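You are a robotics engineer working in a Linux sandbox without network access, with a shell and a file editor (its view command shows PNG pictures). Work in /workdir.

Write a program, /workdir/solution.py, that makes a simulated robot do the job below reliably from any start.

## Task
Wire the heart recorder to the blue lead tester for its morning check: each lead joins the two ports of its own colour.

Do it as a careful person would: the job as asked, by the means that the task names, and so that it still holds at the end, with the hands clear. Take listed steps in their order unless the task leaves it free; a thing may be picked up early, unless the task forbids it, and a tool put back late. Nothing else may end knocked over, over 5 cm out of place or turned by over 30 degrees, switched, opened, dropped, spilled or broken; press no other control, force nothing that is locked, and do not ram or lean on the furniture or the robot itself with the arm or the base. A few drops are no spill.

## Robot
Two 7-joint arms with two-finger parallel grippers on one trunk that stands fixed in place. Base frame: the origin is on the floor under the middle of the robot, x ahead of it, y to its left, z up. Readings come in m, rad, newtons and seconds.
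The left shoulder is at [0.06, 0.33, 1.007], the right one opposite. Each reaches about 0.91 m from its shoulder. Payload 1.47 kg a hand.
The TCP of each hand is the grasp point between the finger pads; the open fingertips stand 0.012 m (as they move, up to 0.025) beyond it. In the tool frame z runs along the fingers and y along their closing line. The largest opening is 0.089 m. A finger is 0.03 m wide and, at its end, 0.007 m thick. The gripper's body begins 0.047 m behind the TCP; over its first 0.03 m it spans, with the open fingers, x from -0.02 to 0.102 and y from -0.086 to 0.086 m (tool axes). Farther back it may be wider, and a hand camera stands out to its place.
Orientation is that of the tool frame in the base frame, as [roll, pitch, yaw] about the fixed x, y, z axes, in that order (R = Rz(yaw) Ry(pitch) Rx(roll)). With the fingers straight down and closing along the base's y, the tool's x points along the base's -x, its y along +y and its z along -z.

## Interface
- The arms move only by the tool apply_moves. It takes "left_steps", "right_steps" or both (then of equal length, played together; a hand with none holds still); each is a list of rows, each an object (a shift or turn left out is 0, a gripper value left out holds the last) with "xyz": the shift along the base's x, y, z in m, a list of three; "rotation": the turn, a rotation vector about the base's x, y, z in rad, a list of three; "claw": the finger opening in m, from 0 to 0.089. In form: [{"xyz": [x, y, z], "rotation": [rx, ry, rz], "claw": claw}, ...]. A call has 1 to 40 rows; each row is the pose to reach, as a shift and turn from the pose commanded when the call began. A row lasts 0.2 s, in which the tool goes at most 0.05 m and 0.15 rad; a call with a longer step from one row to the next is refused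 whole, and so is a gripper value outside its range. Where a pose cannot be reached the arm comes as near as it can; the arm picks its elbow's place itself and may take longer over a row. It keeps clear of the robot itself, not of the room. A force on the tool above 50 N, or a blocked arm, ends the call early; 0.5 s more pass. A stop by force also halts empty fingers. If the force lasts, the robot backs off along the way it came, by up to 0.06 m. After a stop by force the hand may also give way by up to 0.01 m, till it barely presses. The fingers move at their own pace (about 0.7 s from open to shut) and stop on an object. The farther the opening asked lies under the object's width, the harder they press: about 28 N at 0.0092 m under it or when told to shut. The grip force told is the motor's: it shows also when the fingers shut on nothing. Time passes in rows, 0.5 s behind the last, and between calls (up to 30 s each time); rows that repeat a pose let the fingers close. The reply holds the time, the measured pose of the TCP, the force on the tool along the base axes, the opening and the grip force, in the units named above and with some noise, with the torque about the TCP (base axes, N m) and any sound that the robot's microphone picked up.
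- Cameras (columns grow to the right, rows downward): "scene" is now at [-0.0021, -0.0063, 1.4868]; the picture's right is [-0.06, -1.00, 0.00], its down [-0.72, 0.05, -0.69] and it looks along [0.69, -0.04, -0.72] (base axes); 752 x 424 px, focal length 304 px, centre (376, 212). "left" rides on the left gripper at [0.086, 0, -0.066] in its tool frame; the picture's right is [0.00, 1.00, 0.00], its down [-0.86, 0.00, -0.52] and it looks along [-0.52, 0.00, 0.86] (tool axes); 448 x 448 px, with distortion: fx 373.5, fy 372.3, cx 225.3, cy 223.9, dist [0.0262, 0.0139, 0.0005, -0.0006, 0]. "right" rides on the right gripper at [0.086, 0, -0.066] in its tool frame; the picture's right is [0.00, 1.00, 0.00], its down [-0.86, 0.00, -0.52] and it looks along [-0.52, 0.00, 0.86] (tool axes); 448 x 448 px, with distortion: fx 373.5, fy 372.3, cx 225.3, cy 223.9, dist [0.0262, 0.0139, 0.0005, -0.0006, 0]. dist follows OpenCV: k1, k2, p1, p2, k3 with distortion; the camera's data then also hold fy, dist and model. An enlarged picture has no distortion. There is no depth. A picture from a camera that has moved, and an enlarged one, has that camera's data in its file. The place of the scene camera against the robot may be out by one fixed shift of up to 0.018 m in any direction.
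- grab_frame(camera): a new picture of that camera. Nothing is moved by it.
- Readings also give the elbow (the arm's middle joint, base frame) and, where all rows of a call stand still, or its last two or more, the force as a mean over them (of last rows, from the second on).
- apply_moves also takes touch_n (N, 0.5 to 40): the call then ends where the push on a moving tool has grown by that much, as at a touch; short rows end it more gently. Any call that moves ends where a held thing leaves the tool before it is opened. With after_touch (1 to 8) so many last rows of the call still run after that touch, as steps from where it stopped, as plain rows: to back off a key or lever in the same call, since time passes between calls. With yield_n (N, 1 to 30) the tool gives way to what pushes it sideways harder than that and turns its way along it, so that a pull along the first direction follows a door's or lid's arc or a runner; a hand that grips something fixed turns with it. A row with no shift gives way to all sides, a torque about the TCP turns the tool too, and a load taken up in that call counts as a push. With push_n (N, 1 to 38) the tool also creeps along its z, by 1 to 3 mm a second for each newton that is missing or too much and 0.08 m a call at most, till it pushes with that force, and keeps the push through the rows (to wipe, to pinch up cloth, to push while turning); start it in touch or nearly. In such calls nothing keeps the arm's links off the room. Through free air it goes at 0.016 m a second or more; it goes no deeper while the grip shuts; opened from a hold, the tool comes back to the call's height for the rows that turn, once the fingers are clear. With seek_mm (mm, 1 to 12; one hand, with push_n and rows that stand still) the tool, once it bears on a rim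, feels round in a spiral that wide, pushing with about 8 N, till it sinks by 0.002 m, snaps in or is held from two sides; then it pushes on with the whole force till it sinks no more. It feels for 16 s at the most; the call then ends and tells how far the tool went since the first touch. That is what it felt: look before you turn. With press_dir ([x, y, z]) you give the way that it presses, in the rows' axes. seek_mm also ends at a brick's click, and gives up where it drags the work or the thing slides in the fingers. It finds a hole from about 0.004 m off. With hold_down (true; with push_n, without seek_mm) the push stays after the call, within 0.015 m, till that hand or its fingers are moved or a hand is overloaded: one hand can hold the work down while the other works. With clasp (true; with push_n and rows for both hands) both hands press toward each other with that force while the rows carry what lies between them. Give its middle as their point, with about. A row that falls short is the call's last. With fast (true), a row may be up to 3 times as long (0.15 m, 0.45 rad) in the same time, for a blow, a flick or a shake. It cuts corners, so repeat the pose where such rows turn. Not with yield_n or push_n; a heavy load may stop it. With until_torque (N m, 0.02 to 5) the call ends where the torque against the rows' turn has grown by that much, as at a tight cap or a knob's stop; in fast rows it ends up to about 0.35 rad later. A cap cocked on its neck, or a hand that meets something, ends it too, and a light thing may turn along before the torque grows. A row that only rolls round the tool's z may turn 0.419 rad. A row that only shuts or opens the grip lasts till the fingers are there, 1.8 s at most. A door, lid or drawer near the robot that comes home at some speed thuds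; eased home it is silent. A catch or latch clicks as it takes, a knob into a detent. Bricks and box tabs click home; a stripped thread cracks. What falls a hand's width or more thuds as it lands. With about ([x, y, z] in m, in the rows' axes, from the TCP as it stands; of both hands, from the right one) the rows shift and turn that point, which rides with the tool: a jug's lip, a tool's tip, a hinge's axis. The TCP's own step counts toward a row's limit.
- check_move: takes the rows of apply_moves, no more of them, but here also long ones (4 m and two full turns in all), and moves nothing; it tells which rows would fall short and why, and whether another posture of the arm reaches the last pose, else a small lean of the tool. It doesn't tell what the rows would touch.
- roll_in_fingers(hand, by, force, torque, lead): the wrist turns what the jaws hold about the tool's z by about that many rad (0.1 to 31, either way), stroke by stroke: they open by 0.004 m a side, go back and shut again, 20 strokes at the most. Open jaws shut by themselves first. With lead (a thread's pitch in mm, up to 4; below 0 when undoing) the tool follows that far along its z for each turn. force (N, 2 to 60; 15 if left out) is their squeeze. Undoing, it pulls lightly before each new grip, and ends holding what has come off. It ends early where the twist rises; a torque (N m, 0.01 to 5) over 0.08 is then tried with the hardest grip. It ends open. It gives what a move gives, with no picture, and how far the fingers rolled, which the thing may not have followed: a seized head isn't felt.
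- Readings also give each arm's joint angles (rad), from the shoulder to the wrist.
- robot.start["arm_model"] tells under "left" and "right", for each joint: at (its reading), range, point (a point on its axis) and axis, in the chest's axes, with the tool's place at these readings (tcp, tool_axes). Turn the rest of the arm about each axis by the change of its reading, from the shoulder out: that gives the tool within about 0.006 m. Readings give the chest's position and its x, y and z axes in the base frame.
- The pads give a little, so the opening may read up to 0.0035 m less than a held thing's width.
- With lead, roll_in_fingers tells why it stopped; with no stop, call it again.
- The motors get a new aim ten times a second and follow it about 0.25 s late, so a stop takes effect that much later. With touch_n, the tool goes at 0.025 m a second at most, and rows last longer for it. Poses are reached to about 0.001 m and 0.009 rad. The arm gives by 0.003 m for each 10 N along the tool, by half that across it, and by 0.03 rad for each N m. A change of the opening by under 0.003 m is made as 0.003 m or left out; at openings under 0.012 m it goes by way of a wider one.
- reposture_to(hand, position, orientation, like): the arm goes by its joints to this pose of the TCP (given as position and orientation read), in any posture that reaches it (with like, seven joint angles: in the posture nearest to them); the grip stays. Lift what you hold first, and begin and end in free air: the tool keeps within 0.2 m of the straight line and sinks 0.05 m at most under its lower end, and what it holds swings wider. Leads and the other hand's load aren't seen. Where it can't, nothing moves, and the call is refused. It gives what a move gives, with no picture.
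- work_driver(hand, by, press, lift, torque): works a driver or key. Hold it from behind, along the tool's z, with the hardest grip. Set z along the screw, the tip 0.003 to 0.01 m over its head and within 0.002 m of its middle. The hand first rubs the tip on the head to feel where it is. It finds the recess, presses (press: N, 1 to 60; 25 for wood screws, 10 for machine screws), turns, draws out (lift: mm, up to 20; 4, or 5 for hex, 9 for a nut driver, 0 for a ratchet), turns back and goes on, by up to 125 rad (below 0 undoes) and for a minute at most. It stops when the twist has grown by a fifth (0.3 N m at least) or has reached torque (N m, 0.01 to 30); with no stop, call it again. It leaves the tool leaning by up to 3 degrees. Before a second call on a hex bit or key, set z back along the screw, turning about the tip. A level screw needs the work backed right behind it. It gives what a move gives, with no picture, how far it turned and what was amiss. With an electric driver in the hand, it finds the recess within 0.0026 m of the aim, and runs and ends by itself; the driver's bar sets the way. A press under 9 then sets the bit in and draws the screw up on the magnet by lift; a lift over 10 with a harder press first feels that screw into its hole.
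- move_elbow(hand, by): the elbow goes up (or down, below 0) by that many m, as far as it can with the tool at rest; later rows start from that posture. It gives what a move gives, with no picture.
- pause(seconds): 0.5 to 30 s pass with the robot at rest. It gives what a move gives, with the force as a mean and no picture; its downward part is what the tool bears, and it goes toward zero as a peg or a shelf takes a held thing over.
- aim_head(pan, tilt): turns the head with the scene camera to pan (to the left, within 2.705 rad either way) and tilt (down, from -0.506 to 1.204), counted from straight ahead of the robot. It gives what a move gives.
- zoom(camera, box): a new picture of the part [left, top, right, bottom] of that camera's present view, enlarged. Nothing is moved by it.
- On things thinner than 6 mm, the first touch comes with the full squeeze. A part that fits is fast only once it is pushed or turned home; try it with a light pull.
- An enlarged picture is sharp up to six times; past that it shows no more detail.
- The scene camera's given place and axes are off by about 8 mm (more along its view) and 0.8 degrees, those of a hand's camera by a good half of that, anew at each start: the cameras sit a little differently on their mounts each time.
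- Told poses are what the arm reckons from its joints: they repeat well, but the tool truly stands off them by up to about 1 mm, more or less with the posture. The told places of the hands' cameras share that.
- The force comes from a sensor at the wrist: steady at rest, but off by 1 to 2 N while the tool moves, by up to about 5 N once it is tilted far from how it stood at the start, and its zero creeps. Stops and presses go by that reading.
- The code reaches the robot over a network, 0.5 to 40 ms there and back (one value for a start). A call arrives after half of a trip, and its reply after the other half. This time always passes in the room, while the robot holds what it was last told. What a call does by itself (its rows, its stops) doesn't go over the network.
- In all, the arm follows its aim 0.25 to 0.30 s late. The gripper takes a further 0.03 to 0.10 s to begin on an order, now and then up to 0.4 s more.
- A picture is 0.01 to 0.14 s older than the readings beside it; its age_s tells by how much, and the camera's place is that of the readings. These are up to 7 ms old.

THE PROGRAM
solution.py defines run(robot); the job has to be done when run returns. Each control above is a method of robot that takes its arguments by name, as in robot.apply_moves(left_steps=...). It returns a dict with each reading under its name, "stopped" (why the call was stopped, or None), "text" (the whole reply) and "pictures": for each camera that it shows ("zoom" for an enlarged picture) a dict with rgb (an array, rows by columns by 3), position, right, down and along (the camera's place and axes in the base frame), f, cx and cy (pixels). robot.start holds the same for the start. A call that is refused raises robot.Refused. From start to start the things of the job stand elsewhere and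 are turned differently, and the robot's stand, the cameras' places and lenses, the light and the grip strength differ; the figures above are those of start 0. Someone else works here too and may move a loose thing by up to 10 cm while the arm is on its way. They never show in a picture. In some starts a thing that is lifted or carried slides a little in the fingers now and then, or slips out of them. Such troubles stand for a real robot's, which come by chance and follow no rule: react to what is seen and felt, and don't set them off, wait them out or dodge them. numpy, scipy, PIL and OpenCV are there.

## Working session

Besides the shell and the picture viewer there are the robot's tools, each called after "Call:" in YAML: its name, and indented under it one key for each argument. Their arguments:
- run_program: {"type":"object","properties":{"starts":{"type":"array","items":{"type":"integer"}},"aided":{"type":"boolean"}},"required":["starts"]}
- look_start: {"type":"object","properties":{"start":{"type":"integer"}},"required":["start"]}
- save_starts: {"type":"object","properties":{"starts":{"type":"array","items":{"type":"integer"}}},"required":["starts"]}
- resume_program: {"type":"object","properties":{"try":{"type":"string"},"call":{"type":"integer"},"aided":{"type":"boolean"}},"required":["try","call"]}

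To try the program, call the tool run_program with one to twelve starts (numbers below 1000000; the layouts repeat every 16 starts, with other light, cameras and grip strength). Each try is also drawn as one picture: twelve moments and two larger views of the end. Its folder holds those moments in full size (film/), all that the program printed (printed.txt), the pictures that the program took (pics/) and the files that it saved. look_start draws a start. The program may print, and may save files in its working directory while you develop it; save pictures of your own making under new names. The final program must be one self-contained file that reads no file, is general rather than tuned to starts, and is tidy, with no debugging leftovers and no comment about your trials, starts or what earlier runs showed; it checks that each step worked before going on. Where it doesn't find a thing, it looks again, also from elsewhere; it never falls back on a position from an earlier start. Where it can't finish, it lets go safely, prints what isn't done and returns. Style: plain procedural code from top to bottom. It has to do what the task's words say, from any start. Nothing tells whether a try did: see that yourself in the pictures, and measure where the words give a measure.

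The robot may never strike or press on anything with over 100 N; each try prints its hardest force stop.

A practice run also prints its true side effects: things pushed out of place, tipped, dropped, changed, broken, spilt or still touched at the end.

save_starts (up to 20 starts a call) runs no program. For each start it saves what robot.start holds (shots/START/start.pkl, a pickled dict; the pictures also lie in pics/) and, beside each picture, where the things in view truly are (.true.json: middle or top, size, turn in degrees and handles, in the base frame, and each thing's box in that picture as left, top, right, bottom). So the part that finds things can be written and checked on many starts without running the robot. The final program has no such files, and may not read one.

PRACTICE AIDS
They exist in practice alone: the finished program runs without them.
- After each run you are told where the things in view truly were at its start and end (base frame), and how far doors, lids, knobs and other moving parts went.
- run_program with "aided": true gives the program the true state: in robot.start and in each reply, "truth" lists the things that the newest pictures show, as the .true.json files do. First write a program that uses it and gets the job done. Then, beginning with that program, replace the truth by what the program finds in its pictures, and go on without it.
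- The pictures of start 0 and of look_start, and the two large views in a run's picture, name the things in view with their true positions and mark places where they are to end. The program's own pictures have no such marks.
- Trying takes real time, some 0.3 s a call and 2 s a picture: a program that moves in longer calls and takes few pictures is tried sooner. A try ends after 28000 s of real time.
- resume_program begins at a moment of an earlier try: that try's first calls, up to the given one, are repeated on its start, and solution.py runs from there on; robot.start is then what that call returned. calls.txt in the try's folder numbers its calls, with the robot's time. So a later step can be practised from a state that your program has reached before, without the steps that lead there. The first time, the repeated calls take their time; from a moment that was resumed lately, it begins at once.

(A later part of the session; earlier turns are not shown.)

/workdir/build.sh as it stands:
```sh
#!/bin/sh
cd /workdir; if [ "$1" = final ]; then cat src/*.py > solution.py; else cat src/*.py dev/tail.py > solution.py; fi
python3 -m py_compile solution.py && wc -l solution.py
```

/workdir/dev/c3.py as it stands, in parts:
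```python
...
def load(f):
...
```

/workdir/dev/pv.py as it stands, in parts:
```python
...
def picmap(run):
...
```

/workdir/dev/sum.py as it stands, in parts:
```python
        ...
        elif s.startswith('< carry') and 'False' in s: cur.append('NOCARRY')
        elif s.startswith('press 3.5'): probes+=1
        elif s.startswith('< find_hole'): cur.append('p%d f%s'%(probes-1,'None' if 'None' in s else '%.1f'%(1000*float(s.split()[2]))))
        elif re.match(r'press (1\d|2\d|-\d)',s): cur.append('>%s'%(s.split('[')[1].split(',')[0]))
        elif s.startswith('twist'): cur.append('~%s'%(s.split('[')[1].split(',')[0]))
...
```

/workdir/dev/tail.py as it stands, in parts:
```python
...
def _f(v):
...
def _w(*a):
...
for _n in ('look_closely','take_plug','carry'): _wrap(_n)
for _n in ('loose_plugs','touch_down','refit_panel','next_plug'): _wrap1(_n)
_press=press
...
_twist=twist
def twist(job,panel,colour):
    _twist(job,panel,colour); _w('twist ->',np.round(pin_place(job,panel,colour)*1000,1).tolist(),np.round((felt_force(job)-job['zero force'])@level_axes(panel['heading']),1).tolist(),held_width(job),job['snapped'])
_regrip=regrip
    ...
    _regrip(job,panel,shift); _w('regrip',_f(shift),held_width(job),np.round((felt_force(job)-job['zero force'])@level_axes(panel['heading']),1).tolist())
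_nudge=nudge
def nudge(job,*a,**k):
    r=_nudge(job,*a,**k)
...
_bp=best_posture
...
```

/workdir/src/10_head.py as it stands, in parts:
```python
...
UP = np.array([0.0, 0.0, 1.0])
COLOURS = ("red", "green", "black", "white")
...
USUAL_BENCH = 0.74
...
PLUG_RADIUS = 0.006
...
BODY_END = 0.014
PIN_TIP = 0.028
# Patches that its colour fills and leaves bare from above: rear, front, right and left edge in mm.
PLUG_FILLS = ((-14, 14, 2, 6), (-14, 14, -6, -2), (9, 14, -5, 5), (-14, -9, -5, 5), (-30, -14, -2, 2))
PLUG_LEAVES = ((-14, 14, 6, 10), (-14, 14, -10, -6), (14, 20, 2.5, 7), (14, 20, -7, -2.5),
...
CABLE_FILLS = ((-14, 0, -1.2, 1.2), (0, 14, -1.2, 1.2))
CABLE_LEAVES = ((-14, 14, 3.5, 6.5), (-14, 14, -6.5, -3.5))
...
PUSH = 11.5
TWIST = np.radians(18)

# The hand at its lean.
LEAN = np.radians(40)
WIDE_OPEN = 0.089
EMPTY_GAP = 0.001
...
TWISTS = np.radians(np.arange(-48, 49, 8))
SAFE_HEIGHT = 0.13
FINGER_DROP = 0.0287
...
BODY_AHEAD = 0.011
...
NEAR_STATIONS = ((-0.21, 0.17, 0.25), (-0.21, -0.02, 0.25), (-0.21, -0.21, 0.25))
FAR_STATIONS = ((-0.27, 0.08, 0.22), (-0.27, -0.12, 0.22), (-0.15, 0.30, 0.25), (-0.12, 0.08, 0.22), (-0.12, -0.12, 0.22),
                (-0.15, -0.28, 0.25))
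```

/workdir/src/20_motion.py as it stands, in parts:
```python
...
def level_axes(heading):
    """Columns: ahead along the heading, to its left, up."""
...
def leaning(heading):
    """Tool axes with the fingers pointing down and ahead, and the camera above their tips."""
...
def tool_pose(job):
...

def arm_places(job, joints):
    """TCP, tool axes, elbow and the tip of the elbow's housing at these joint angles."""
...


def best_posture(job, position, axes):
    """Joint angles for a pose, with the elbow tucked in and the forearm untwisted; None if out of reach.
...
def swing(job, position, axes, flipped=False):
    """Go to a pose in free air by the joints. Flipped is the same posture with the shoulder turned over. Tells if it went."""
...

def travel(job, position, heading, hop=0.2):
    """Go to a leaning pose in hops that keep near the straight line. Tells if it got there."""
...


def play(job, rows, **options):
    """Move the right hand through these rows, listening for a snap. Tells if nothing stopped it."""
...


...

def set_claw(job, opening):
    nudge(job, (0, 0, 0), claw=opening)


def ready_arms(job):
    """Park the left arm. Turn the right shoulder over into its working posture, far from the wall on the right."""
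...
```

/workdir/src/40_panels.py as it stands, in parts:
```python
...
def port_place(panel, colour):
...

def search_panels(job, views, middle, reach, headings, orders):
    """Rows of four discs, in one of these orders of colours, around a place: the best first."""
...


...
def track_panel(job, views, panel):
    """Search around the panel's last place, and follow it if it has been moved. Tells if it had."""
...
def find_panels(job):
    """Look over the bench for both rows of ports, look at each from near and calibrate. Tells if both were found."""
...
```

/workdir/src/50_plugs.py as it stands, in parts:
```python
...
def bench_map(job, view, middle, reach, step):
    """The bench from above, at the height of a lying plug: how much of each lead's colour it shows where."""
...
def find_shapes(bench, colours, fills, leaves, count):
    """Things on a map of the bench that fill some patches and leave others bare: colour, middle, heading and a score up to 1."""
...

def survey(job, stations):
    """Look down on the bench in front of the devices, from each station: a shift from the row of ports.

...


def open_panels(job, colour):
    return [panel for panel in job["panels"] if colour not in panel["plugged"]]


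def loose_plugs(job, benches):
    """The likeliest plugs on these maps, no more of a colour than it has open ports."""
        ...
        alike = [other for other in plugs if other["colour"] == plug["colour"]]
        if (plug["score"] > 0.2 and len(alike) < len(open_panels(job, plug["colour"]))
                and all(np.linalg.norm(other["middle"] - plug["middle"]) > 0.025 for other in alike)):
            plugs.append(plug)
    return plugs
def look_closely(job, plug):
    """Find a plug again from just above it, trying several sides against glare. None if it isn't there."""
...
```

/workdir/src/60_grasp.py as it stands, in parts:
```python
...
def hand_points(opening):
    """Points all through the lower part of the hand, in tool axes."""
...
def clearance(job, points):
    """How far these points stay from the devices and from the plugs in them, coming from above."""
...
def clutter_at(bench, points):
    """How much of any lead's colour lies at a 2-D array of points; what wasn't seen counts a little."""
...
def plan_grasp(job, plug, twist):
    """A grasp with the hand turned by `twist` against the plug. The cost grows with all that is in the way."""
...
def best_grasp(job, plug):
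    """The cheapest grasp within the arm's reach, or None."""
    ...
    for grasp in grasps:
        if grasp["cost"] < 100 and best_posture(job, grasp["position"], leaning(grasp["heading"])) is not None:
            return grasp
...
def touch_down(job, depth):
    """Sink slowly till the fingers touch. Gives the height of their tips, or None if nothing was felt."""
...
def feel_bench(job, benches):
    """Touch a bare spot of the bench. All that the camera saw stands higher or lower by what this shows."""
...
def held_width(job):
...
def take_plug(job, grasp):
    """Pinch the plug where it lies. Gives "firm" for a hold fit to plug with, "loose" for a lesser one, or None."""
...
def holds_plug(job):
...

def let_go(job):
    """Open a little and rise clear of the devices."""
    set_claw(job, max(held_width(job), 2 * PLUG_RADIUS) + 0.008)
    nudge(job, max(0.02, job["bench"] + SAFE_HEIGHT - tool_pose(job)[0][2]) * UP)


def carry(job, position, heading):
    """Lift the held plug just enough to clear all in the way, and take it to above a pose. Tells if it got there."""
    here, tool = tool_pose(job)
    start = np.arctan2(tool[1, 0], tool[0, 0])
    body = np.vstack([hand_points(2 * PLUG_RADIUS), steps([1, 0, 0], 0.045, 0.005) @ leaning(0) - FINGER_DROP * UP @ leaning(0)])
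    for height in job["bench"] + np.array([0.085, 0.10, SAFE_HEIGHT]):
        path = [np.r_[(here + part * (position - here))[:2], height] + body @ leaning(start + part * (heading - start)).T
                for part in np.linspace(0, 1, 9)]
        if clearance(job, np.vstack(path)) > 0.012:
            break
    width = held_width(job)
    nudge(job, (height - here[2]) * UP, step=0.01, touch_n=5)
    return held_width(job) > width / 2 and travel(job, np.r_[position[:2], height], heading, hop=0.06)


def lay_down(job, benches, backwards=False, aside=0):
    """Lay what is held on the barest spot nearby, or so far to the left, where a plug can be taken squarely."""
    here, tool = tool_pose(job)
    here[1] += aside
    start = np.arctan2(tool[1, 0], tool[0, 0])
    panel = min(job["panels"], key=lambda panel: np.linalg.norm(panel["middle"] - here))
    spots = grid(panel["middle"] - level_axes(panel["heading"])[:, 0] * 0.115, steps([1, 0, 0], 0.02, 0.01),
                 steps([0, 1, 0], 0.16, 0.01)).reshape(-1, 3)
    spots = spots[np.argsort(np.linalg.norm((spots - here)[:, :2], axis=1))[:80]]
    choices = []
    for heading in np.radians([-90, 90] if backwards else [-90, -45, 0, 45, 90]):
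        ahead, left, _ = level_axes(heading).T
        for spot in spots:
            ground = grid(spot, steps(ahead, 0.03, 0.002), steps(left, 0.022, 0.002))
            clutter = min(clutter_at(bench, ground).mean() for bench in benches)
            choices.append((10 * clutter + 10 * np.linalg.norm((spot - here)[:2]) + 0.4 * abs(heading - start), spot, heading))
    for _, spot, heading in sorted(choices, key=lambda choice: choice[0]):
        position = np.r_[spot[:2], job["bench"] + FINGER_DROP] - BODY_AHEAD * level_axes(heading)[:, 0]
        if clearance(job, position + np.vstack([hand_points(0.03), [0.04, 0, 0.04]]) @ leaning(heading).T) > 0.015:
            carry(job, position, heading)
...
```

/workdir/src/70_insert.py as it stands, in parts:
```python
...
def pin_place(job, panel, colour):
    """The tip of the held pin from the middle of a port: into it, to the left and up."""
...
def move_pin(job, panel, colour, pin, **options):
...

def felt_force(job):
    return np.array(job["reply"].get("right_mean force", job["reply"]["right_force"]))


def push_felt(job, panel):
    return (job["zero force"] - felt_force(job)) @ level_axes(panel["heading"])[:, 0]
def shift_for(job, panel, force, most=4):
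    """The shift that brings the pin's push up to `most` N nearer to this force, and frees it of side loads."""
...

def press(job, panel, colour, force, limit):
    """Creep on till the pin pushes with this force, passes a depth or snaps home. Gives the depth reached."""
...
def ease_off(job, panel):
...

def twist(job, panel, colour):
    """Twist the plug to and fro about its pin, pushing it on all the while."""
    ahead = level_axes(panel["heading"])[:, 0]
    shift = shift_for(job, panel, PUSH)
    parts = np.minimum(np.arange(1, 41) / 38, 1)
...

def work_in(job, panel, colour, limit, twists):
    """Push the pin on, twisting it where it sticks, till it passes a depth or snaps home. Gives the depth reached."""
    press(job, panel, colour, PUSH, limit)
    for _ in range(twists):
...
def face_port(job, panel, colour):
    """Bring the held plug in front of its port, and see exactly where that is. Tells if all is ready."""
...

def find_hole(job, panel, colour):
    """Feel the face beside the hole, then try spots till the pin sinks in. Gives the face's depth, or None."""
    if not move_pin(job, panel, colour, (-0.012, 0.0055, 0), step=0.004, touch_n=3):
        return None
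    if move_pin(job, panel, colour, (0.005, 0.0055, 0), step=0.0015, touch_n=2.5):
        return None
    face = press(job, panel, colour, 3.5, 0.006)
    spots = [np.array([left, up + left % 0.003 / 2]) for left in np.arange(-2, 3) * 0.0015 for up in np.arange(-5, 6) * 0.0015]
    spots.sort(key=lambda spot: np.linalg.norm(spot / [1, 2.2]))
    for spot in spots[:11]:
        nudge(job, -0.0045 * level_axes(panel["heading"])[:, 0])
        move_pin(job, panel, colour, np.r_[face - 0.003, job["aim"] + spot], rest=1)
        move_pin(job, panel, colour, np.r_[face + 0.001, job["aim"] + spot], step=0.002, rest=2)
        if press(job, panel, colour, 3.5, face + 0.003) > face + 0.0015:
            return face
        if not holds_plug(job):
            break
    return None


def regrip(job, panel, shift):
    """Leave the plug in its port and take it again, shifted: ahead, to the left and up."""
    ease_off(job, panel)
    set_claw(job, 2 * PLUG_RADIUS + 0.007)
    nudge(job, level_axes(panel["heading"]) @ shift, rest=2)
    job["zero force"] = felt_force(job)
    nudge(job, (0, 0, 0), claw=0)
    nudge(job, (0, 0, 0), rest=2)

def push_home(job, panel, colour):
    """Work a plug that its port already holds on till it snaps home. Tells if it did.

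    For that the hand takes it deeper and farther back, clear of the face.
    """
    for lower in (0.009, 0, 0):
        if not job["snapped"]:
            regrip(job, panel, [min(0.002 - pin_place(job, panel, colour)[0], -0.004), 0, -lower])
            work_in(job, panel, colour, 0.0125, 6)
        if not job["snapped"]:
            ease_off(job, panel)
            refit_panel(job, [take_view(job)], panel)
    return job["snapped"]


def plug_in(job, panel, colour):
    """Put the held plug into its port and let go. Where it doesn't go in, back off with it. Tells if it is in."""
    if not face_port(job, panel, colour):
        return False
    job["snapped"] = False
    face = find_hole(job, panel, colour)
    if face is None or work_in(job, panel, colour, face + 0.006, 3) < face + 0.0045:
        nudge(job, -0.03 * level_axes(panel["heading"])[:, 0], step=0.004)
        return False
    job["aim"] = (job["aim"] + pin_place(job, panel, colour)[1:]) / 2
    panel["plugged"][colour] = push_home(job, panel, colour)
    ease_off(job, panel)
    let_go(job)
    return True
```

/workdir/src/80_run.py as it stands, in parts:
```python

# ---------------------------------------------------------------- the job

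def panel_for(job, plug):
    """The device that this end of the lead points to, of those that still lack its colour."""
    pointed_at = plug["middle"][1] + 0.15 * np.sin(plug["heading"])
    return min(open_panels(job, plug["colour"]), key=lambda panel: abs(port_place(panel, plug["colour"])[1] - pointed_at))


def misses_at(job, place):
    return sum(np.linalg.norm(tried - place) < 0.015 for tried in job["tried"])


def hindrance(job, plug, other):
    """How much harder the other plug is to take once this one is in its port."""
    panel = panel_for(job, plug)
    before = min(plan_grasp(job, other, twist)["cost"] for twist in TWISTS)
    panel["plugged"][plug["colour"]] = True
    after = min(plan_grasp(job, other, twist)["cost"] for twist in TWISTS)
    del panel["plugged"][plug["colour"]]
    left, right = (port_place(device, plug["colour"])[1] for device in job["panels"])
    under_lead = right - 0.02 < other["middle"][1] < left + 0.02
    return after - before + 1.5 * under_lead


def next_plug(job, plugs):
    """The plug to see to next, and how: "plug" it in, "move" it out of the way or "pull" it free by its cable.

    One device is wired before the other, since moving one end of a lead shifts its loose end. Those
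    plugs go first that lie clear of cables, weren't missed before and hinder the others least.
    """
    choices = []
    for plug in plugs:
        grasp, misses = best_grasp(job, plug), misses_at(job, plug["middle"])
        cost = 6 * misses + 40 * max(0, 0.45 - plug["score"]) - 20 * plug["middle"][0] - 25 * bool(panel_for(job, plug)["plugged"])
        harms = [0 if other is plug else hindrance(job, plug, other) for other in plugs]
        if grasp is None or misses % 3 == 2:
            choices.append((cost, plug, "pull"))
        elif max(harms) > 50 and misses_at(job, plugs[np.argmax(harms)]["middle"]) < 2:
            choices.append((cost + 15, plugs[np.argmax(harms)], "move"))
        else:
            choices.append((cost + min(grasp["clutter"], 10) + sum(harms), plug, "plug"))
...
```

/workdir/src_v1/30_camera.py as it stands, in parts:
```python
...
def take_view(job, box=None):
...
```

```bash
cd /workdir && python3 - <<'E'
def sub(f,a,b):
    s=open(f).read(); assert s.count(a)==1,(f,a,s.count(a)); open(f,'w').write(s.replace(a,b))
def between(f,a,b,new):
    s=open(f).read(); i=s.index(a); j=s.index(b) if b else len(s); open(f,'w').write(s[:i]+new+s[j:])
sub('src/10_head.py','TWIST = np.radians(18)\n','TWIST = np.radians(18)\n# A pull on a lead that shows it is tight, well under what would drag a device.\nTAUT = 5\n')
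f='src/20_motion.py'
sub(f,'''def arm_places(''','''def hand_heading(job):
    tool = tool_pose(job)[1]
    return np.arctan2(tool[1, 0], tool[0, 0])


def felt_force(job):
    return np.array(job["reply"].get("right_mean force", job["reply"]["right_force"]))


def arm_places(''')
between(f,'def travel(','def play(','''def waypoints(job, position, heading, hop):
    """Evenly spaced leaning poses from here to there, the last of them included."""
    here, start = tool_pose(job)[0], hand_heading(job)
    count = int(np.ceil(max(np.linalg.norm(position - here), 0.2 * abs(heading - start), 0.001) / hop))
    return [(here + part * (position - here), leaning(start + part * (heading - start)))
            for part in np.arange(1, count + 1) / count]


def in_reach(job, position, heading):
    return best_posture(job, position, leaning(heading)) is not None


def travel(job, position, heading):
    """Go to a leaning pose with a free hand, in hops that keep near the straight line. Tells if it got there."""
    went = in_reach(job, position, heading)
    for pose in waypoints(job, position, heading, 0.2) if went else []:
        went = swing(job, *pose)
        if job["reply"]["stopped"]:
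            break
    return went


''')
sub(f,'''def set_claw(''','''def haul(job, position, heading):
    """Go to a leaning pose slowly, giving way at once if a lead pulls tight or snags. Tells if it got there."""
    slack = felt_force(job)
    for pose in waypoints(job, position, heading, 0.1):
        before = tool_pose(job)[0]
        if not glide(job, *pose, touch_n=TAUT) or np.linalg.norm(felt_force(job) - slack) > TAUT + 2:
            back = before - tool_pose(job)[0]
            nudge(job, back * min(1, 0.02 / (np.linalg.norm(back) + 1e-6)), touch_n=TAUT)
            return False
        joints = best_posture(job, *pose)
        if joints is not None and np.abs(joints - job["reply"]["right_joint angles"]).max() > 0.15:
            swing(job, *pose)
    return True


def set_claw(''')
sub('src/70_insert.py','''def felt_force(job):
    return np.array(job["reply"].get("right_mean force", job["reply"]["right_force"]))


''','')
f='src/50_plugs.py'
between(f,'def survey(','def open_panels','''def sits_in_port(job, views, panel, colour):
    """Whether the views show the plug of this colour standing out of its port."""
    ahead, left, _ = level_axes(panel["heading"]).T
    outline = [(side * PLUG_RADIUS * left - back * ahead, side * left) for side in (-1, 1) for back in (0.012, 0.017, 0.022, 0.027)]
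    centres = grid(port_place(panel, colour), steps(ahead, 0.004, 0.002), steps(left, 0.006, 0.001))
    return max(outline_scores(job, view, centres, outline, 0.002)[..., COLOURS.index(colour)].max() for view in views) > 0.55


def front_edge(job, benches):
    """How far ahead the bench begins: the first change of colour that runs right across, coming from the devices."""
    points = grid(np.r_[between_panels(job)[:2] - [0.2, 0], job["bench"]], steps([-1, 0, 0], 0.1, 0.002), steps([0, 1, 0], 0.2, 0.004))
    rows = np.ma.median(np.ma.masked_invalid(np.hstack([colours_at(job, bench["view"], points) for bench in benches])), axis=1)
    changes = np.linalg.norm((rows[4:] - rows[:-4]).filled(0), axis=1)
    return points[4 + np.argmax(changes > 0.3 * changes.max()), 0, 0]


def between_panels(job):
    return np.mean([panel["middle"] for panel in job["panels"]], axis=0)


def survey(job, stations):
    """Look down on the bench in front of the devices, from each station. Follows the devices and gives a map for each picture."""
    set_claw(job, WIDE_OPEN)
    middle = np.r_[between_panels(job)[:2], job["bench"]]
    places = sorted((middle + station for station in stations), key=lambda place: np.linalg.norm(place - tool_pose(job)[0]))
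    views = [take_view(job) for place in places if travel(job, place, 0)]
    for panel in job["panels"] if views else []:
        track_panel(job, views, panel)
    return [bench_map(job, view, view["position"] + [0.08, 0, 0], (0.16, 0.24), 0.0015) for view in views]


''')
sub(f,'''        if (plug["score"] > 0.2 and len(alike) < len(open_panels(job, plug["colour"]))
''','''        if (plug["score"] > 0.2 and len(alike) < len(open_panels(job, plug["colour"]))
                and np.linalg.norm(plug["middle"] - lead_root(job, plug["colour"])) < LEAD_LENGTH
''')
sub(f,'''def loose_plugs(''','''def lead_root(job, colour):
    """The port that holds this lead, or else the place between the devices."""
    return next((port_place(panel, colour) for panel in job["panels"] if colour in panel["plugged"]), between_panels(job))


def loose_plugs(''')
sub('src/10_head.py','PIN_TIP = 0.028\n','PIN_TIP = 0.028\nLEAD_LENGTH = 0.45\n')
f='src/60_grasp.py'
sub(f,'best_posture(job, grasp["position"], leaning(grasp["heading"])) is not None','in_reach(job, grasp["position"], grasp["heading"])')
between(f,'def let_go(',None,'''def let_go(job):
    """Open a little, draw the fingers out from under any cable and rise high enough to feel that none hangs on them."""
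    set_claw(job, max(held_width(job), 2 * PLUG_RADIUS) + 0.008)
    nudge(job, 0.008 * UP - 0.025 * tool_pose(job)[1][:, 2], touch_n=TAUT)
    for _ in range(3):
        if haul(job, np.r_[tool_pose(job)[0][:2], job["bench"] + 0.19], hand_heading(job)):
            return
        set_claw(job, 0.008)
        nudge(job, -0.03 * UP, touch_n=TAUT)
        nudge(job, -0.05 * tool_pose(job)[1][:, 2], touch_n=TAUT)
    raise RuntimeError("a lead hangs on the hand")


def carry(job, position, heading):
    """Lift what is held just enough to clear all in the way, and take it to above a pose. Tells if it got there."""
    here, start, width = tool_pose(job)[0], hand_heading(job), held_width(job)
    body = np.vstack([hand_points(2 * PLUG_RADIUS), steps([1, 0, 0], 0.045, 0.005) @ leaning(0) - FINGER_DROP * UP @ leaning(0)])
    for height in job["bench"] + np.array([0.085, 0.10, SAFE_HEIGHT]):
        path = [np.r_[(here + part * (position - here))[:2], height] + body @ leaning(start + part * (heading - start)).T
                for part in np.linspace(0, 1, 9)]
        if clearance(job, np.vstack(path)) > 0.012:
            break
    if here[2] < job["bench"] + FINGER_DROP + 0.01:
        nudge(job, 0.003 * UP - 0.006 * level_axes(start)[:, 0], touch_n=TAUT)
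    return (nudge(job, (height - tool_pose(job)[0][2]) * UP, step=0.01, touch_n=TAUT) and held_width(job) > width / 2
            and haul(job, np.r_[position[:2], height], heading) and held_width(job) > width / 2)


def lay_down(job, benches, aside=0, backwards=False):
    """Lay what is held on the barest spot nearby, or so far to the left, where a plug can be taken squarely."""
    goal, start = tool_pose(job)[0] + [0, aside, 0], hand_heading(job)
    panel = min(job["panels"], key=lambda panel: np.linalg.norm(panel["middle"] - goal))
    spots = grid(panel["middle"] - level_axes(panel["heading"])[:, 0] * 0.11, steps([1, 0, 0], 0.03, 0.01),
                 steps([0, 1, 0], 0.2, 0.01)).reshape(-1, 3)
    spots = spots[spots[:, 0] > job["edge"] + 0.04]
    choices = []
    for heading in np.radians([-90, 90] if backwards else [-90, -55, 55, 90]):
        ahead, left, _ = level_axes(heading).T
        turn = abs(heading - start - 0.3 * outward(job, panel))
        for spot in spots[np.argsort(np.abs(spots[:, 1] - goal[1]))[:50]]:
            ground = grid(spot, steps(ahead, 0.02, 0.002), steps(left, 0.02, 0.002))
            clutter = min(clutter_at(bench, ground).mean() for bench in benches)
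            choices.append((15 * clutter + np.abs(spot - goal) @ [4, 15, 0] + turn, spot, heading))
    for _, spot, heading in sorted(choices, key=lambda choice: choice[0])[:100]:
        position = np.r_[spot[:2], job["bench"] + FINGER_DROP] - BODY_AHEAD * level_axes(heading)[:, 0]
        room = clearance(job, position + np.vstack([hand_points(0.03), [0.04, 0, 0.04]]) @ leaning(heading).T)
        if room > 0.015 and in_reach(job, position, heading):
            carry(job, position, heading)
            break
    put_down(job)


def put_down(job):
    """Sink till what is held or the fingers rest on something, and let go."""
    if held_width(job) > EMPTY_GAP:
        if nudge(job, (job["bench"] + FINGER_DROP + 0.015 - tool_pose(job)[0][2]) * UP, step=0.004, touch_n=4):
            touch_down(job, 0.016)
        nudge(job, 0.001 * UP)
    let_go(job)
''')
sub('src/40_panels.py','''def search_panels(''','''def outward(job, panel):
    """The way from the other device to this one: 1 to the left, -1 to the right."""
    return 1 if panel is job["panels"][0] else -1


def search_panels(''')
f='src/70_insert.py'
sub(f,'''def twist(job, panel, colour):''','''def twist(job, panel, colour, force):''')
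sub(f,'shift = shift_for(job, panel, PUSH)','shift = shift_for(job, panel, force)')
sub(f,'def work_in(job, panel, colour, limit, twists):','def work_in(job, panel, colour, force, limit, twists):')
sub(f,'press(job, panel, colour, PUSH, limit)','press(job, panel, colour, force, limit)')
sub(f,'        twist(job, panel, colour)\n','        twist(job, panel, colour, force)\n')
between(f,'def find_hole','def regrip','''def find_hole(job, panel, colour):
    """Feel the face beside the hole, then try spots till the pin sinks in at once. Gives the face's depth, or None.

    A pin that creeps deeper from spot to spot is only giving way in the fingers.
    """
    if not move_pin(job, panel, colour, (-0.012, 0.0055, 0), step=0.004, touch_n=3):
        return None
    if move_pin(job, panel, colour, (0.005, 0.0055, 0), step=0.0015, touch_n=2.5):
        return None
    face = press(job, panel, colour, 3.5, 0.006)
    spots = [np.array([left, up + left % 0.003 / 2]) for left in np.arange(-2, 3) * 0.0015 for up in np.arange(-5, 6) * 0.0015]
    spots.sort(key=lambda spot: np.linalg.norm(spot / [1, 2.2]))
    deepest = face
    for spot in spots[:13]:
        nudge(job, -0.0045 * level_axes(panel["heading"])[:, 0])
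        move_pin(job, panel, colour, np.r_[face - 0.003, job["aim"] + spot], rest=1)
        move_pin(job, panel, colour, np.r_[face + 0.001, job["aim"] + spot], step=0.002, rest=2)
        depth = press(job, panel, colour, 4, face + 0.003)
        if depth > deepest + 0.0014:
            return face
        deepest = max(deepest, depth)
        if deepest > face + 0.0014 or not holds_plug(job):
            break
    return None


''')
between(f,'def push_home',None,'''def push_home(job, panel, colour):
    """Work a plug that its port already holds on till it snaps home. Tells if it did.

    For that the hand takes it deeper and farther back, clear of the face. Where that isn't enough,
    it tries a lighter push, in case the device gave way, and then a harder one.
    """
    shift = [min(0.002 - pin_place(job, panel, colour)[0], -0.004), 0, -0.009]
    for force in (PUSH, PUSH - 3, PUSH + 2):
        if not job["snapped"] and holds_plug(job):
            regrip(job, panel, shift)
            work_in(job, panel, colour, force, pin_place(job, panel, colour)[0] + 0.011, 7)
            shift = [-0.003, 0, 0]
    return job["snapped"]


def plug_in(job, panel, colour):
    """Put the held plug into its port and let go. Where it doesn't go in, back off with it. Tells if it is in."""
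    if not face_port(job, panel, colour):
        return False
    job["snapped"] = False
    face = find_hole(job, panel, colour)
    hole = pin_place(job, panel, colour)[1:]
    if (face is None or work_in(job, panel, colour, PUSH, face + 0.006, 3) < face + 0.0045
            or np.linalg.norm(pin_place(job, panel, colour)[1:] - hole) > 0.0035):
        nudge(job, -0.03 * level_axes(panel["heading"])[:, 0], step=0.004)
        return False
    panel["plugged"][colour] = push_home(job, panel, colour)
    if job["snapped"]:
        job["aim"] += np.clip(hole - job["aim"], -0.002, 0.002) / 3
    ease_off(job, panel)
    let_go(job)
    return True
''')
open('src/80_run.py','w').write('''

# ---------------------------------------------------------------- the job

def panel_for(job, plug):
    """The device that this end of the lead points to, of those that still lack its colour."""
    pointed_at = plug["middle"][1] + 0.15 * np.sin(plug["heading"])
    return min(open_panels(job, plug["colour"]), key=lambda panel: abs(port_place(panel, plug["colour"])[1] - pointed_at))


def tries_at(job, place):
    return sum(np.linalg.norm(tried - place) < 0.012 for tried in job["missed"])


def hindrance(job, plug, other):
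    """How much harder the other plug is to take once this one is in its port, with its cable hanging inward from there."""
    panel = panel_for(job, plug)
    if other["colour"] == plug["colour"] or panel_for(job, other) is not panel:
        return 0
    before = min(plan_grasp(job, other, twist)["cost"] for twist in TWISTS)
    panel["plugged"][plug["colour"]] = True
    after = min(plan_grasp(job, other, twist)["cost"] for twist in TWISTS)
    del panel["plugged"][plug["colour"]]
    beyond = outward(job, panel) * (other["middle"] - port_place(panel, plug["colour"]))[1]
    return min(after - before, 20) + 10 * np.clip((0.06 - beyond) / 0.04, 0, 1)


def next_plug(job, plugs):
    """The plug to see to next, and how: "plug" it in, "pull" it free by its cable or move it so far to the left.

    One device is wired before the other, since moving one end of a lead shifts its loose end. Those plugs go
    first that hinder the others least, lie clear of cables, weren't missed before or might fall off the bench.
    """
    choices = []
    for plug in plugs:
        panel, grasp, misses = panel_for(job, plug), best_grasp(job, plug), tries_at(job, plug["middle"])
        port = port_place(panel, plug["colour"])
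        cost = 8 * misses + 40 * max(0, 0.45 - plug["score"]) - 40 * bool(panel["plugged"]) - 20 * plug["middle"][0]
        cost += 40 * outward(job, panel) * (port - panel["middle"])[1]
        cost -= 15 * np.clip((job["edge"] + 0.04 - plug["middle"][0]) / 0.02, 0, 1)
        if grasp is None or misses % 2:
            choices.append((cost - 15, plug, "pull"))
            continue
        harms = [hindrance(job, plug, other) for other in plugs]
        cost += min(grasp["clutter"], 10) / 2 + sum(harms)
        other = plugs[np.argmax(harms)]
        goal = port[1] + 0.085 * outward(job, panel)
        if (max(harms) > 6 and job["moved"].count((other["colour"], panel["name"])) < 2 and best_grasp(job, other) is not None
                and abs(goal - lead_root(job, other["colour"])[1]) < 0.33):
            choices.append((cost, other, goal - other["middle"][1]))
        else:
            choices.append((cost + sum(harms), plug, "plug"))
    return min(choices, key=lambda choice: choice[0])[1:]


def pull_free(job, benches, colour, end):
    """Take a lead by its cable, near its loose end, and draw it into the open. `end` is None where that isn't seen."""
    stretches = [stretch for bench in benches for stretch in find_shapes(bench, [colour], CABLE_FILLS, CABLE_LEAVES, 20)
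                 if stretch["score"] > 0.6 and stretch["middle"][0] > job["edge"] + 0.012]
    if end is None and stretches:
        end = max((stretch["middle"] for stretch in stretches), key=lambda place: np.linalg.norm(place - lead_root(job, colour)))
    choices = []
    for stretch in stretches:
        toward = end - stretch["middle"]
        stretch["heading"] += np.pi * (toward @ level_axes(stretch["heading"])[:, 0] < 0)
        grasp = best_grasp(job, stretch) if np.linalg.norm(toward) < 0.18 else None
        if grasp is not None:
            choices.append((grasp["cost"] + 100 * np.linalg.norm(toward) + 8 * tries_at(job, grasp["position"]), grasp))
    if not choices:
        return
    grasp = min(choices, key=lambda choice: choice[0])[1]
    job["missed"].append(grasp["position"])
    if take_plug(job, grasp) is None:
        let_go(job)
    else:
        reach = np.linalg.norm((end - grasp["position"])[:2])
        lay_down(job, benches, min(reach / 2, 0.05) * np.sign(grasp["position"][1] - end[1]))


def wire_plug(job, benches, seen, aside):
    """One go at a plug: look closely, take it and plug it in, or lay it aside, or where it can be taken better."""
    plug = look_closely(job, seen)
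    grasp = plug and best_grasp(job, plug)
    hold = grasp and take_plug(job, grasp)
    if hold is None or held_width(job) < PLUG_RADIUS:
        job["missed"].append(seen["middle"])
        if grasp is not None:
            let_go(job)
    elif aside is not None:
        job["moved"].append((plug["colour"], panel_for(job, plug)["name"]))
        lay_down(job, benches, aside, grasp["backwards"])
    elif hold != "firm" or not plug_in(job, panel_for(job, plug), plug["colour"]):
        lay_down(job, benches, 0, grasp["backwards"])


def wire_leads(job):
    """Look, see to one plug and look again, till every port shows its plug."""
    for turn in range(36):
        benches = survey(job, NEAR_STATIONS)
        views = [bench["view"] for bench in benches]
        for panel in job["panels"] if len(views) == len(NEAR_STATIONS) else []:
            panel["plugged"] = {colour: home for colour, home in panel["plugged"].items() if sits_in_port(job, views, panel, colour)}
        colours = [colour for colour in COLOURS if open_panels(job, colour)]
        if not colours:
            return
        plugs = loose_plugs(job, benches)
        if len(plugs) < sum(len(open_panels(job, colour)) for colour in colours):
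            benches += survey(job, FAR_STATIONS)
            plugs = loose_plugs(job, benches)
        if not plugs:
            pull_free(job, benches, colours[turn % len(colours)], None)
            continue
        plug, action = next_plug(job, plugs)
        if action == "pull":
            job["missed"].append(plug["middle"])
            pull_free(job, benches, plug["colour"], plug["middle"])
        else:
            wire_plug(job, benches, plug, None if action == "plug" else action)


def report(job):
    left_over = [f"the {colour} lead isn't {'snapped home ' * (colour in panel['plugged'])}in the {panel['name']}"
                 for panel in job["panels"] for colour in COLOURS if not panel["plugged"].get(colour)]
    print("Not done: " + "; ".join(left_over) + "." if left_over else "Done: each lead joins the two ports of its colour.")


def run(robot):
    job = {"robot": robot, "reply": robot.start, "right bound": -0.40, "mount": np.zeros(6), "bench": USUAL_BENCH,
           "aim": np.zeros(2), "missed": [], "moved": [], "snapped": False}
    ready_arms(job)
    if not find_panels(job):
        print("Not done: the two rows of ports weren't found, and no lead is plugged in.")
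        return
    benches = survey(job, NEAR_STATIONS)
    if not feel_bench(job, benches):
        print("Not done: the bench wasn't felt where it was seen, and no lead is plugged in.")
        return
    job["edge"] = front_edge(job, benches)
    try:
        wire_leads(job)
    except (robot.Refused, RuntimeError) as trouble:
        print(f"Stopped early: {trouble}.")
        set_claw(job, held_width(job) + 0.01)
    report(job)
''')
f='dev/tail.py'
sub(f,"def twist(job,panel,colour):\n    _twist(job,panel,colour);","def twist(job,panel,colour,force):\n    _twist(job,panel,colour,force);")
sub(f,"'touch_down','refit_panel','next_plug')","'touch_down','refit_panel','next_plug','front_edge')")
sub(f,"_nudge=nudge\n","""_sits=sits_in_port
def sits_in_port(job,views,panel,colour):
    r=_sits(job,views,panel,colour)
    if not r: _w('!! NOT IN PORT',panel['name'],colour)
    return r
_haul=haul
def haul(job,position,heading):
    job['_h']=[]; f=felt_force(job); r=_haul(job,position,heading); h=job.pop('_h')
    _w('haul' if r else '!! HAUL stopped',_f(position),_f(heading),'F0',np.round(f,1).tolist(),*h); return r
_glide=glide
def glide(job,*a,**k):
    r=_glide(job,*a,**k)
    if '_h' in job:
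        j=np.array(job['reply']['right_joint angles']); b=_bp(job,*a)
        job['_h'].append('| %s ho%.3f dj%.2f F%s'%('' if r else 'STOP',arm_places(job,j)[3][1]-job['right bound'],np.abs(b-j).max() if b is not None else -1,np.round(felt_force(job),1).tolist()))
    return r
_nudge=nudge
""")
sub('dev/sum.py',"s.startswith('press 3.5')","re.match(r'press (3.5|4.0)',s)")
sub('dev/sum.py',r"r'press (1\d|2\d|-\d)'",r"r'press (1\d|8)'")
E
./build.sh; cat > dev/c4.py <<'E'
from c3 import *
exec(open('/workdir/src/80_run.py').read())
for run,n in (('025_start2',0),('025_start3',0),('025_start5',0),('025_start8',0)):
    d='/workdir/runs/'+run; job=pickle.load(open(d+'/job.pkl','rb')); m=picmap(run); L=open(d+'/log.txt').read().split('\n')
    s=pickle.load(open('/workdir/shots/%s/start.pkl'%run.split('start')[1],'rb')); job.update(robot=types.SimpleNamespace(start=s),reply=s,missed=[],moved=[])
    st=[l for l in L if l.startswith('  state')][1]; P=re.findall(r'middle:(\[[^\]]*\]), heading:([-\d.]+)',st)
    for p,(mi,h) in zip(job['panels'],P): p['middle']=np.array(eval(mi)); p['heading']=float(h); p['plugged']={}
    cs=sorted(m)[8:11]; V=[load(m[c]) for c in cs]; B=[bench_map(job,v,v['position']+[0.08,0,0],(0.16,0.24),0.0015) for v in V]
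    job['edge']=front_edge(job,B); pl=loose_plugs(job,B); t=time.time(); p,a=next_plug(job,pl); print(run,cs,job['edge'],len(pl),p['colour'],p['middle'],a,time.time()-t)
E
cd dev; python3 c4.py
```

```text
1154 solution.py
025_start2 [31, 33, 36] 0.50125 8 green [ 0.6711 -0.1939  0.7463] pull 0.52054762840271
025_start3 [33, 35, 37] 0.49874999999999997 8 black [0.6566 0.1162 0.746 ] pull 0.5884311199188232
025_start5 [33, 35, 38] 0.5006999999999999 8 red [ 0.7307 -0.3875  0.7465] pull 0.5864813327789307
025_start8 [31, 33, 35] 0.5490999999999999 8 black [ 0.6993 -0.5396  0.7464] pull 0.5909724235534668
```

Call:
run_program:
  starts: [2,5,8,9]
  aided: true

```text
start 2: the program ran to its end; ended at 1190 s after 658 calls; force stops 0; side effects: none; picture: runs/026_start2/film.png
truly, at the start (base frame, m): green lead middle [0.669, -0.386, 0.742]; green plug middle [0.669, -0.19, 0.746], turned 6.0 degrees; green plug middle [0.669, -0.582, 0.746], turned 6.0 degrees; white lead middle [0.56, -0.229, 0.742]; white plug middle [0.542, -0.034, 0.746], turned 11.0 degrees; white plug middle [0.578, -0.424, 0.746], turned 11.0 degrees; red lead middle [0.633, -0.307, 0.743]; red plug middle [0.63, -0.111, 0.746], turned 4.0 degrees; red plug middle [0.632, -0.503, 0.746], turned 5.0 degrees; black lead middle [0.622, -0.192, 0.742]; black plug middle [0.595, 0.002, 0.746], turned 14.0 degrees; black plug middle [0.649, -0.386, 0.746], turned 15.0 degrees; round tape measure middle [0.6, 0.08, 0.749], turned -90.0 degrees; rounds card middle [0.645, 0.179, 0.797], turned -180.0 degrees; thick memo pad middle [0.695, 0.073, 0.748], turned -87.0 degrees; small ward tablet middle [0.645, 0.255, 0.802], turned -180.0 degrees
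truly, at the end (base frame, m): green lead middle [0.616, -0.285, 0.772]; green plug middle [0.69, -0.16, 0.782], turned -80.0 degrees; green plug middle [0.698, -0.421, 0.782], turned 79.0 degrees; white lead middle [0.616, -0.211, 0.768]; white plug middle [0.687, -0.076, 0.782], turned -92.0 degrees; white plug middle [0.713, -0.338, 0.782], turned 176.0 degrees; red lead middle [0.602, -0.312, 0.757]; red plug middle [0.692, -0.202, 0.782], turned -86.0 degrees; red plug middle [0.704, -0.38, 0.782], turned -103.0 degrees; black lead middle [0.609, -0.205, 0.76]; black plug middle [0.689, -0.118, 0.782], turned 85.0 degrees; black plug middle [0.721, -0.297, 0.782], turned 96.0 degrees; lead tester middle [0.79, -0.374, 0.783], turned -100.0 degrees; orange clipboard pen flap middle [0.587, 0.46, 0.793], turned to 90.0 degrees (shut 0.0, open 91.0)
truly, parts that move: orange clipboard pen flap turns from 0 (shut) to 91 (open) degrees: 90 at the start, 90 to 90 on the way, 90 at the end
Done: each lead joins the two ports of its colour.

start 5: the program ran to its end; ended at 1895 s after 1042 calls; force stops 0; side effects: none; picture: runs/026_start5/film.png
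truly, at the start (base frame, m): green lead middle [0.546, -0.093, 0.742]; green plug middle [0.553, 0.102, 0.746], turned 4.0 degrees; green plug middle [0.54, -0.289, 0.746], turned 4.0 degrees; white lead middle [0.578, -0.059, 0.742]; white plug middle [0.583, 0.136, 0.746], turned 4.0 degrees; white plug middle [0.573, -0.255, 0.746], turned 4.0 degrees; red lead middle [0.651, -0.21, 0.742]; red plug middle [0.614, -0.015, 0.746], turned 21.0 degrees; red plug middle [0.729, -0.389, 0.746], turned 22.0 degrees; black lead middle [0.637, -0.079, 0.743]; black plug middle [0.623, 0.117, 0.746], turned 7.0 degrees; black plug middle [0.636, -0.275, 0.746], turned 4.0 degrees; round tape measure middle [0.6, 0.23, 0.749], turned -90.0 degrees; rounds card middle [0.645, 0.329, 0.797], turned -180.0 degrees; lead tester middle [0.761, -0.214, 0.782], turned -96.0 degrees
truly, at the end (base frame, m): green lead middle [0.563, -0.104, 0.752]; green plug middle [0.687, 0.003, 0.782], turned -78.0 degrees; green plug middle [0.539, -0.289, 0.746], turned 180.0 degrees; white lead middle [0.606, -0.048, 0.764]; white plug middle [0.692, 0.087, 0.782], turned -89.0 degrees; white plug middle [0.68, -0.184, 0.782], turned -103.0 degrees; red lead middle [0.644, -0.147, 0.771]; red plug middle [0.685, -0.039, 0.782], turned -91.0 degrees; red plug middle [0.629, -0.279, 0.746], turned -42.0 degrees; black lead middle [0.599, -0.045, 0.761]; black plug middle [0.69, 0.045, 0.782], turned 84.0 degrees; black plug middle [0.687, -0.142, 0.782], turned -95.0 degrees; lead tester middle [0.762, -0.214, 0.783], turned -96.0 degrees; heart recorder middle [0.821, 0.017, 0.783], turned -93.0 degrees; small ward tablet middle [0.645, 0.405, 0.802], turned -180.0 degrees
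Not done: the red lead isn't in the tester; the green lead isn't in the tester; the white lead isn't snapped home in the tester.

start 8: the program ran to its end; ended at 1209 s after 638 calls; force stops 0; side effects: none; picture: runs/026_start8/film.png
truly, at the start (base frame, m): green lead middle [0.57, -0.369, 0.742]; green plug middle [0.559, -0.174, 0.746], turned 28.0 degrees; green plug middle [0.598, -0.566, 0.746], turned 4.0 degrees; white lead middle [0.615, -0.254, 0.742]; white plug middle [0.624, -0.06, 0.746], turned 5.0 degrees; white plug middle [0.608, -0.449, 0.746], turned 2.0 degrees; red lead middle [0.639, -0.24, 0.743]; red plug middle [0.589, -0.05, 0.746], turned -167.0 degrees; red plug middle [0.667, -0.433, 0.746], turned 9.0 degrees; black lead middle [0.704, -0.347, 0.742]; black plug middle [0.709, -0.152, 0.746], turned 4.0 degrees; black plug middle [0.7, -0.543, 0.746], turned 5.0 degrees; round tape measure middle [0.65, 0.03, 0.749], turned -90.0 degrees; rounds card middle [0.695, 0.128, 0.797], turned 180.0 degrees; small ward tablet middle [0.695, 0.205, 0.802], turned 180.0 degrees; thick memo pad middle [0.745, 0.023, 0.748], turned -87.0 degrees
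truly, at the end (base frame, m): green lead middle [0.652, -0.348, 0.761]; green plug middle [0.742, -0.208, 0.782], turned -80.0 degrees; white lead middle [0.655, -0.272, 0.761]; white plug middle [0.734, -0.125, 0.782], turned -79.0 degrees; red lead middle [0.647, -0.33, 0.763]; red plug middle [0.744, -0.25, 0.782], turned 93.0 degrees; black lead middle [0.643, -0.264, 0.768]; black plug middle [0.738, -0.166, 0.782], turned 96.0 degrees; round tape measure middle [0.65, 0.03, 0.749], turned -90.0 degrees; thick memo pad middle [0.745, 0.023, 0.748], turned -87.0 degrees; rounds card middle [0.695, 0.128, 0.797], turned 180.0 degrees; heart recorder middle [0.871, -0.176, 0.783], turned -85.0 degrees; desk file holder middle [0.695, 0.17, 0.76], turned -90.0 degrees; small ward tablet middle [0.695, 0.205, 0.802], turned 180.0 degrees; chart marker middle [0.841, 0.095, 0.758], turned -90.0 degrees; orange clipboard pen flap middle [0.638, 0.41, 0.793], turned to 90.0 degrees (shut 0.0, open 91.0)
truly, parts that move: orange clipboard pen flap turns from 0 (shut) to 91 (open) degrees: 90 at the start, 90 to 90 on the way, 90 at the end
Done: each lead joins the two ports of its colour.

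start 9: the program ran to its end; ended at 1730 s after 971 calls; force stops 0; side effects: none; picture: runs/026_start9/film.png
truly, at the start (base frame, m): green lead middle [0.606, -0.367, 0.742]; green plug middle [0.588, -0.172, 0.746], turned 11.0 degrees; green plug middle [0.624, -0.563, 0.746], turned 11.0 degrees; white lead middle [0.628, -0.238, 0.742]; white plug middle [0.626, -0.043, 0.746], turned 6.0 degrees; white plug middle [0.63, -0.435, 0.746], turned 6.0 degrees; red lead middle [0.707, -0.375, 0.755]; red plug middle [0.686, -0.19, 0.746], turned -162.0 degrees; red plug middle [0.689, -0.564, 0.746], turned -10.0 degrees; black lead middle [0.699, -0.292, 0.742]; black plug middle [0.701, -0.097, 0.746], turned 5.0 degrees; black plug middle [0.699, -0.487, 0.746], turned 6.0 degrees; round tape measure middle [0.65, 0.03, 0.749], turned -90.0 degrees; rounds card middle [0.695, 0.129, 0.797], turned -180.0 degrees; small ward tablet middle [0.695, 0.205, 0.802], turned -180.0 degrees; thick memo pad middle [0.745, 0.023, 0.748], turned -87.0 degrees
truly, at the end (base frame, m): green lead middle [0.652, -0.345, 0.759]; green plug middle [0.733, -0.211, 0.782], turned -8.0 degrees; white lead middle [0.649, -0.269, 0.76]; white plug middle [0.727, -0.127, 0.782], turned -79.0 degrees; red lead middle [0.634, -0.349, 0.765]; red plug middle [0.736, -0.253, 0.782], turned 95.0 degrees; black lead middle [0.639, -0.278, 0.764]; black plug middle [0.731, -0.169, 0.782], turned -89.0 degrees; round tape measure middle [0.65, 0.03, 0.749], turned -90.0 degrees; thick memo pad middle [0.745, 0.023, 0.748], turned -87.0 degrees; rounds card middle [0.695, 0.129, 0.797], turned -180.0 degrees; heart recorder middle [0.864, -0.182,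 0.783], turned -87.0 degrees; desk file holder middle [0.695, 0.17, 0.76], turned -90.0 degrees; small ward tablet middle [0.695, 0.205, 0.802], turned -180.0 degrees; lead tester middle [0.801, -0.419, 0.783], turned -89.0 degrees; orange clipboard pen flap middle [0.637, 0.41, 0.793], turned to 90.0 degrees (shut 0.0, open 91.0)
truly, parts that move: orange clipboard pen flap turns from 0 (shut) to 91 (open) degrees: 90 at the start, 90 to 90 on the way, 90 at the end
Done: each lead joins the two ports of its colour.
```

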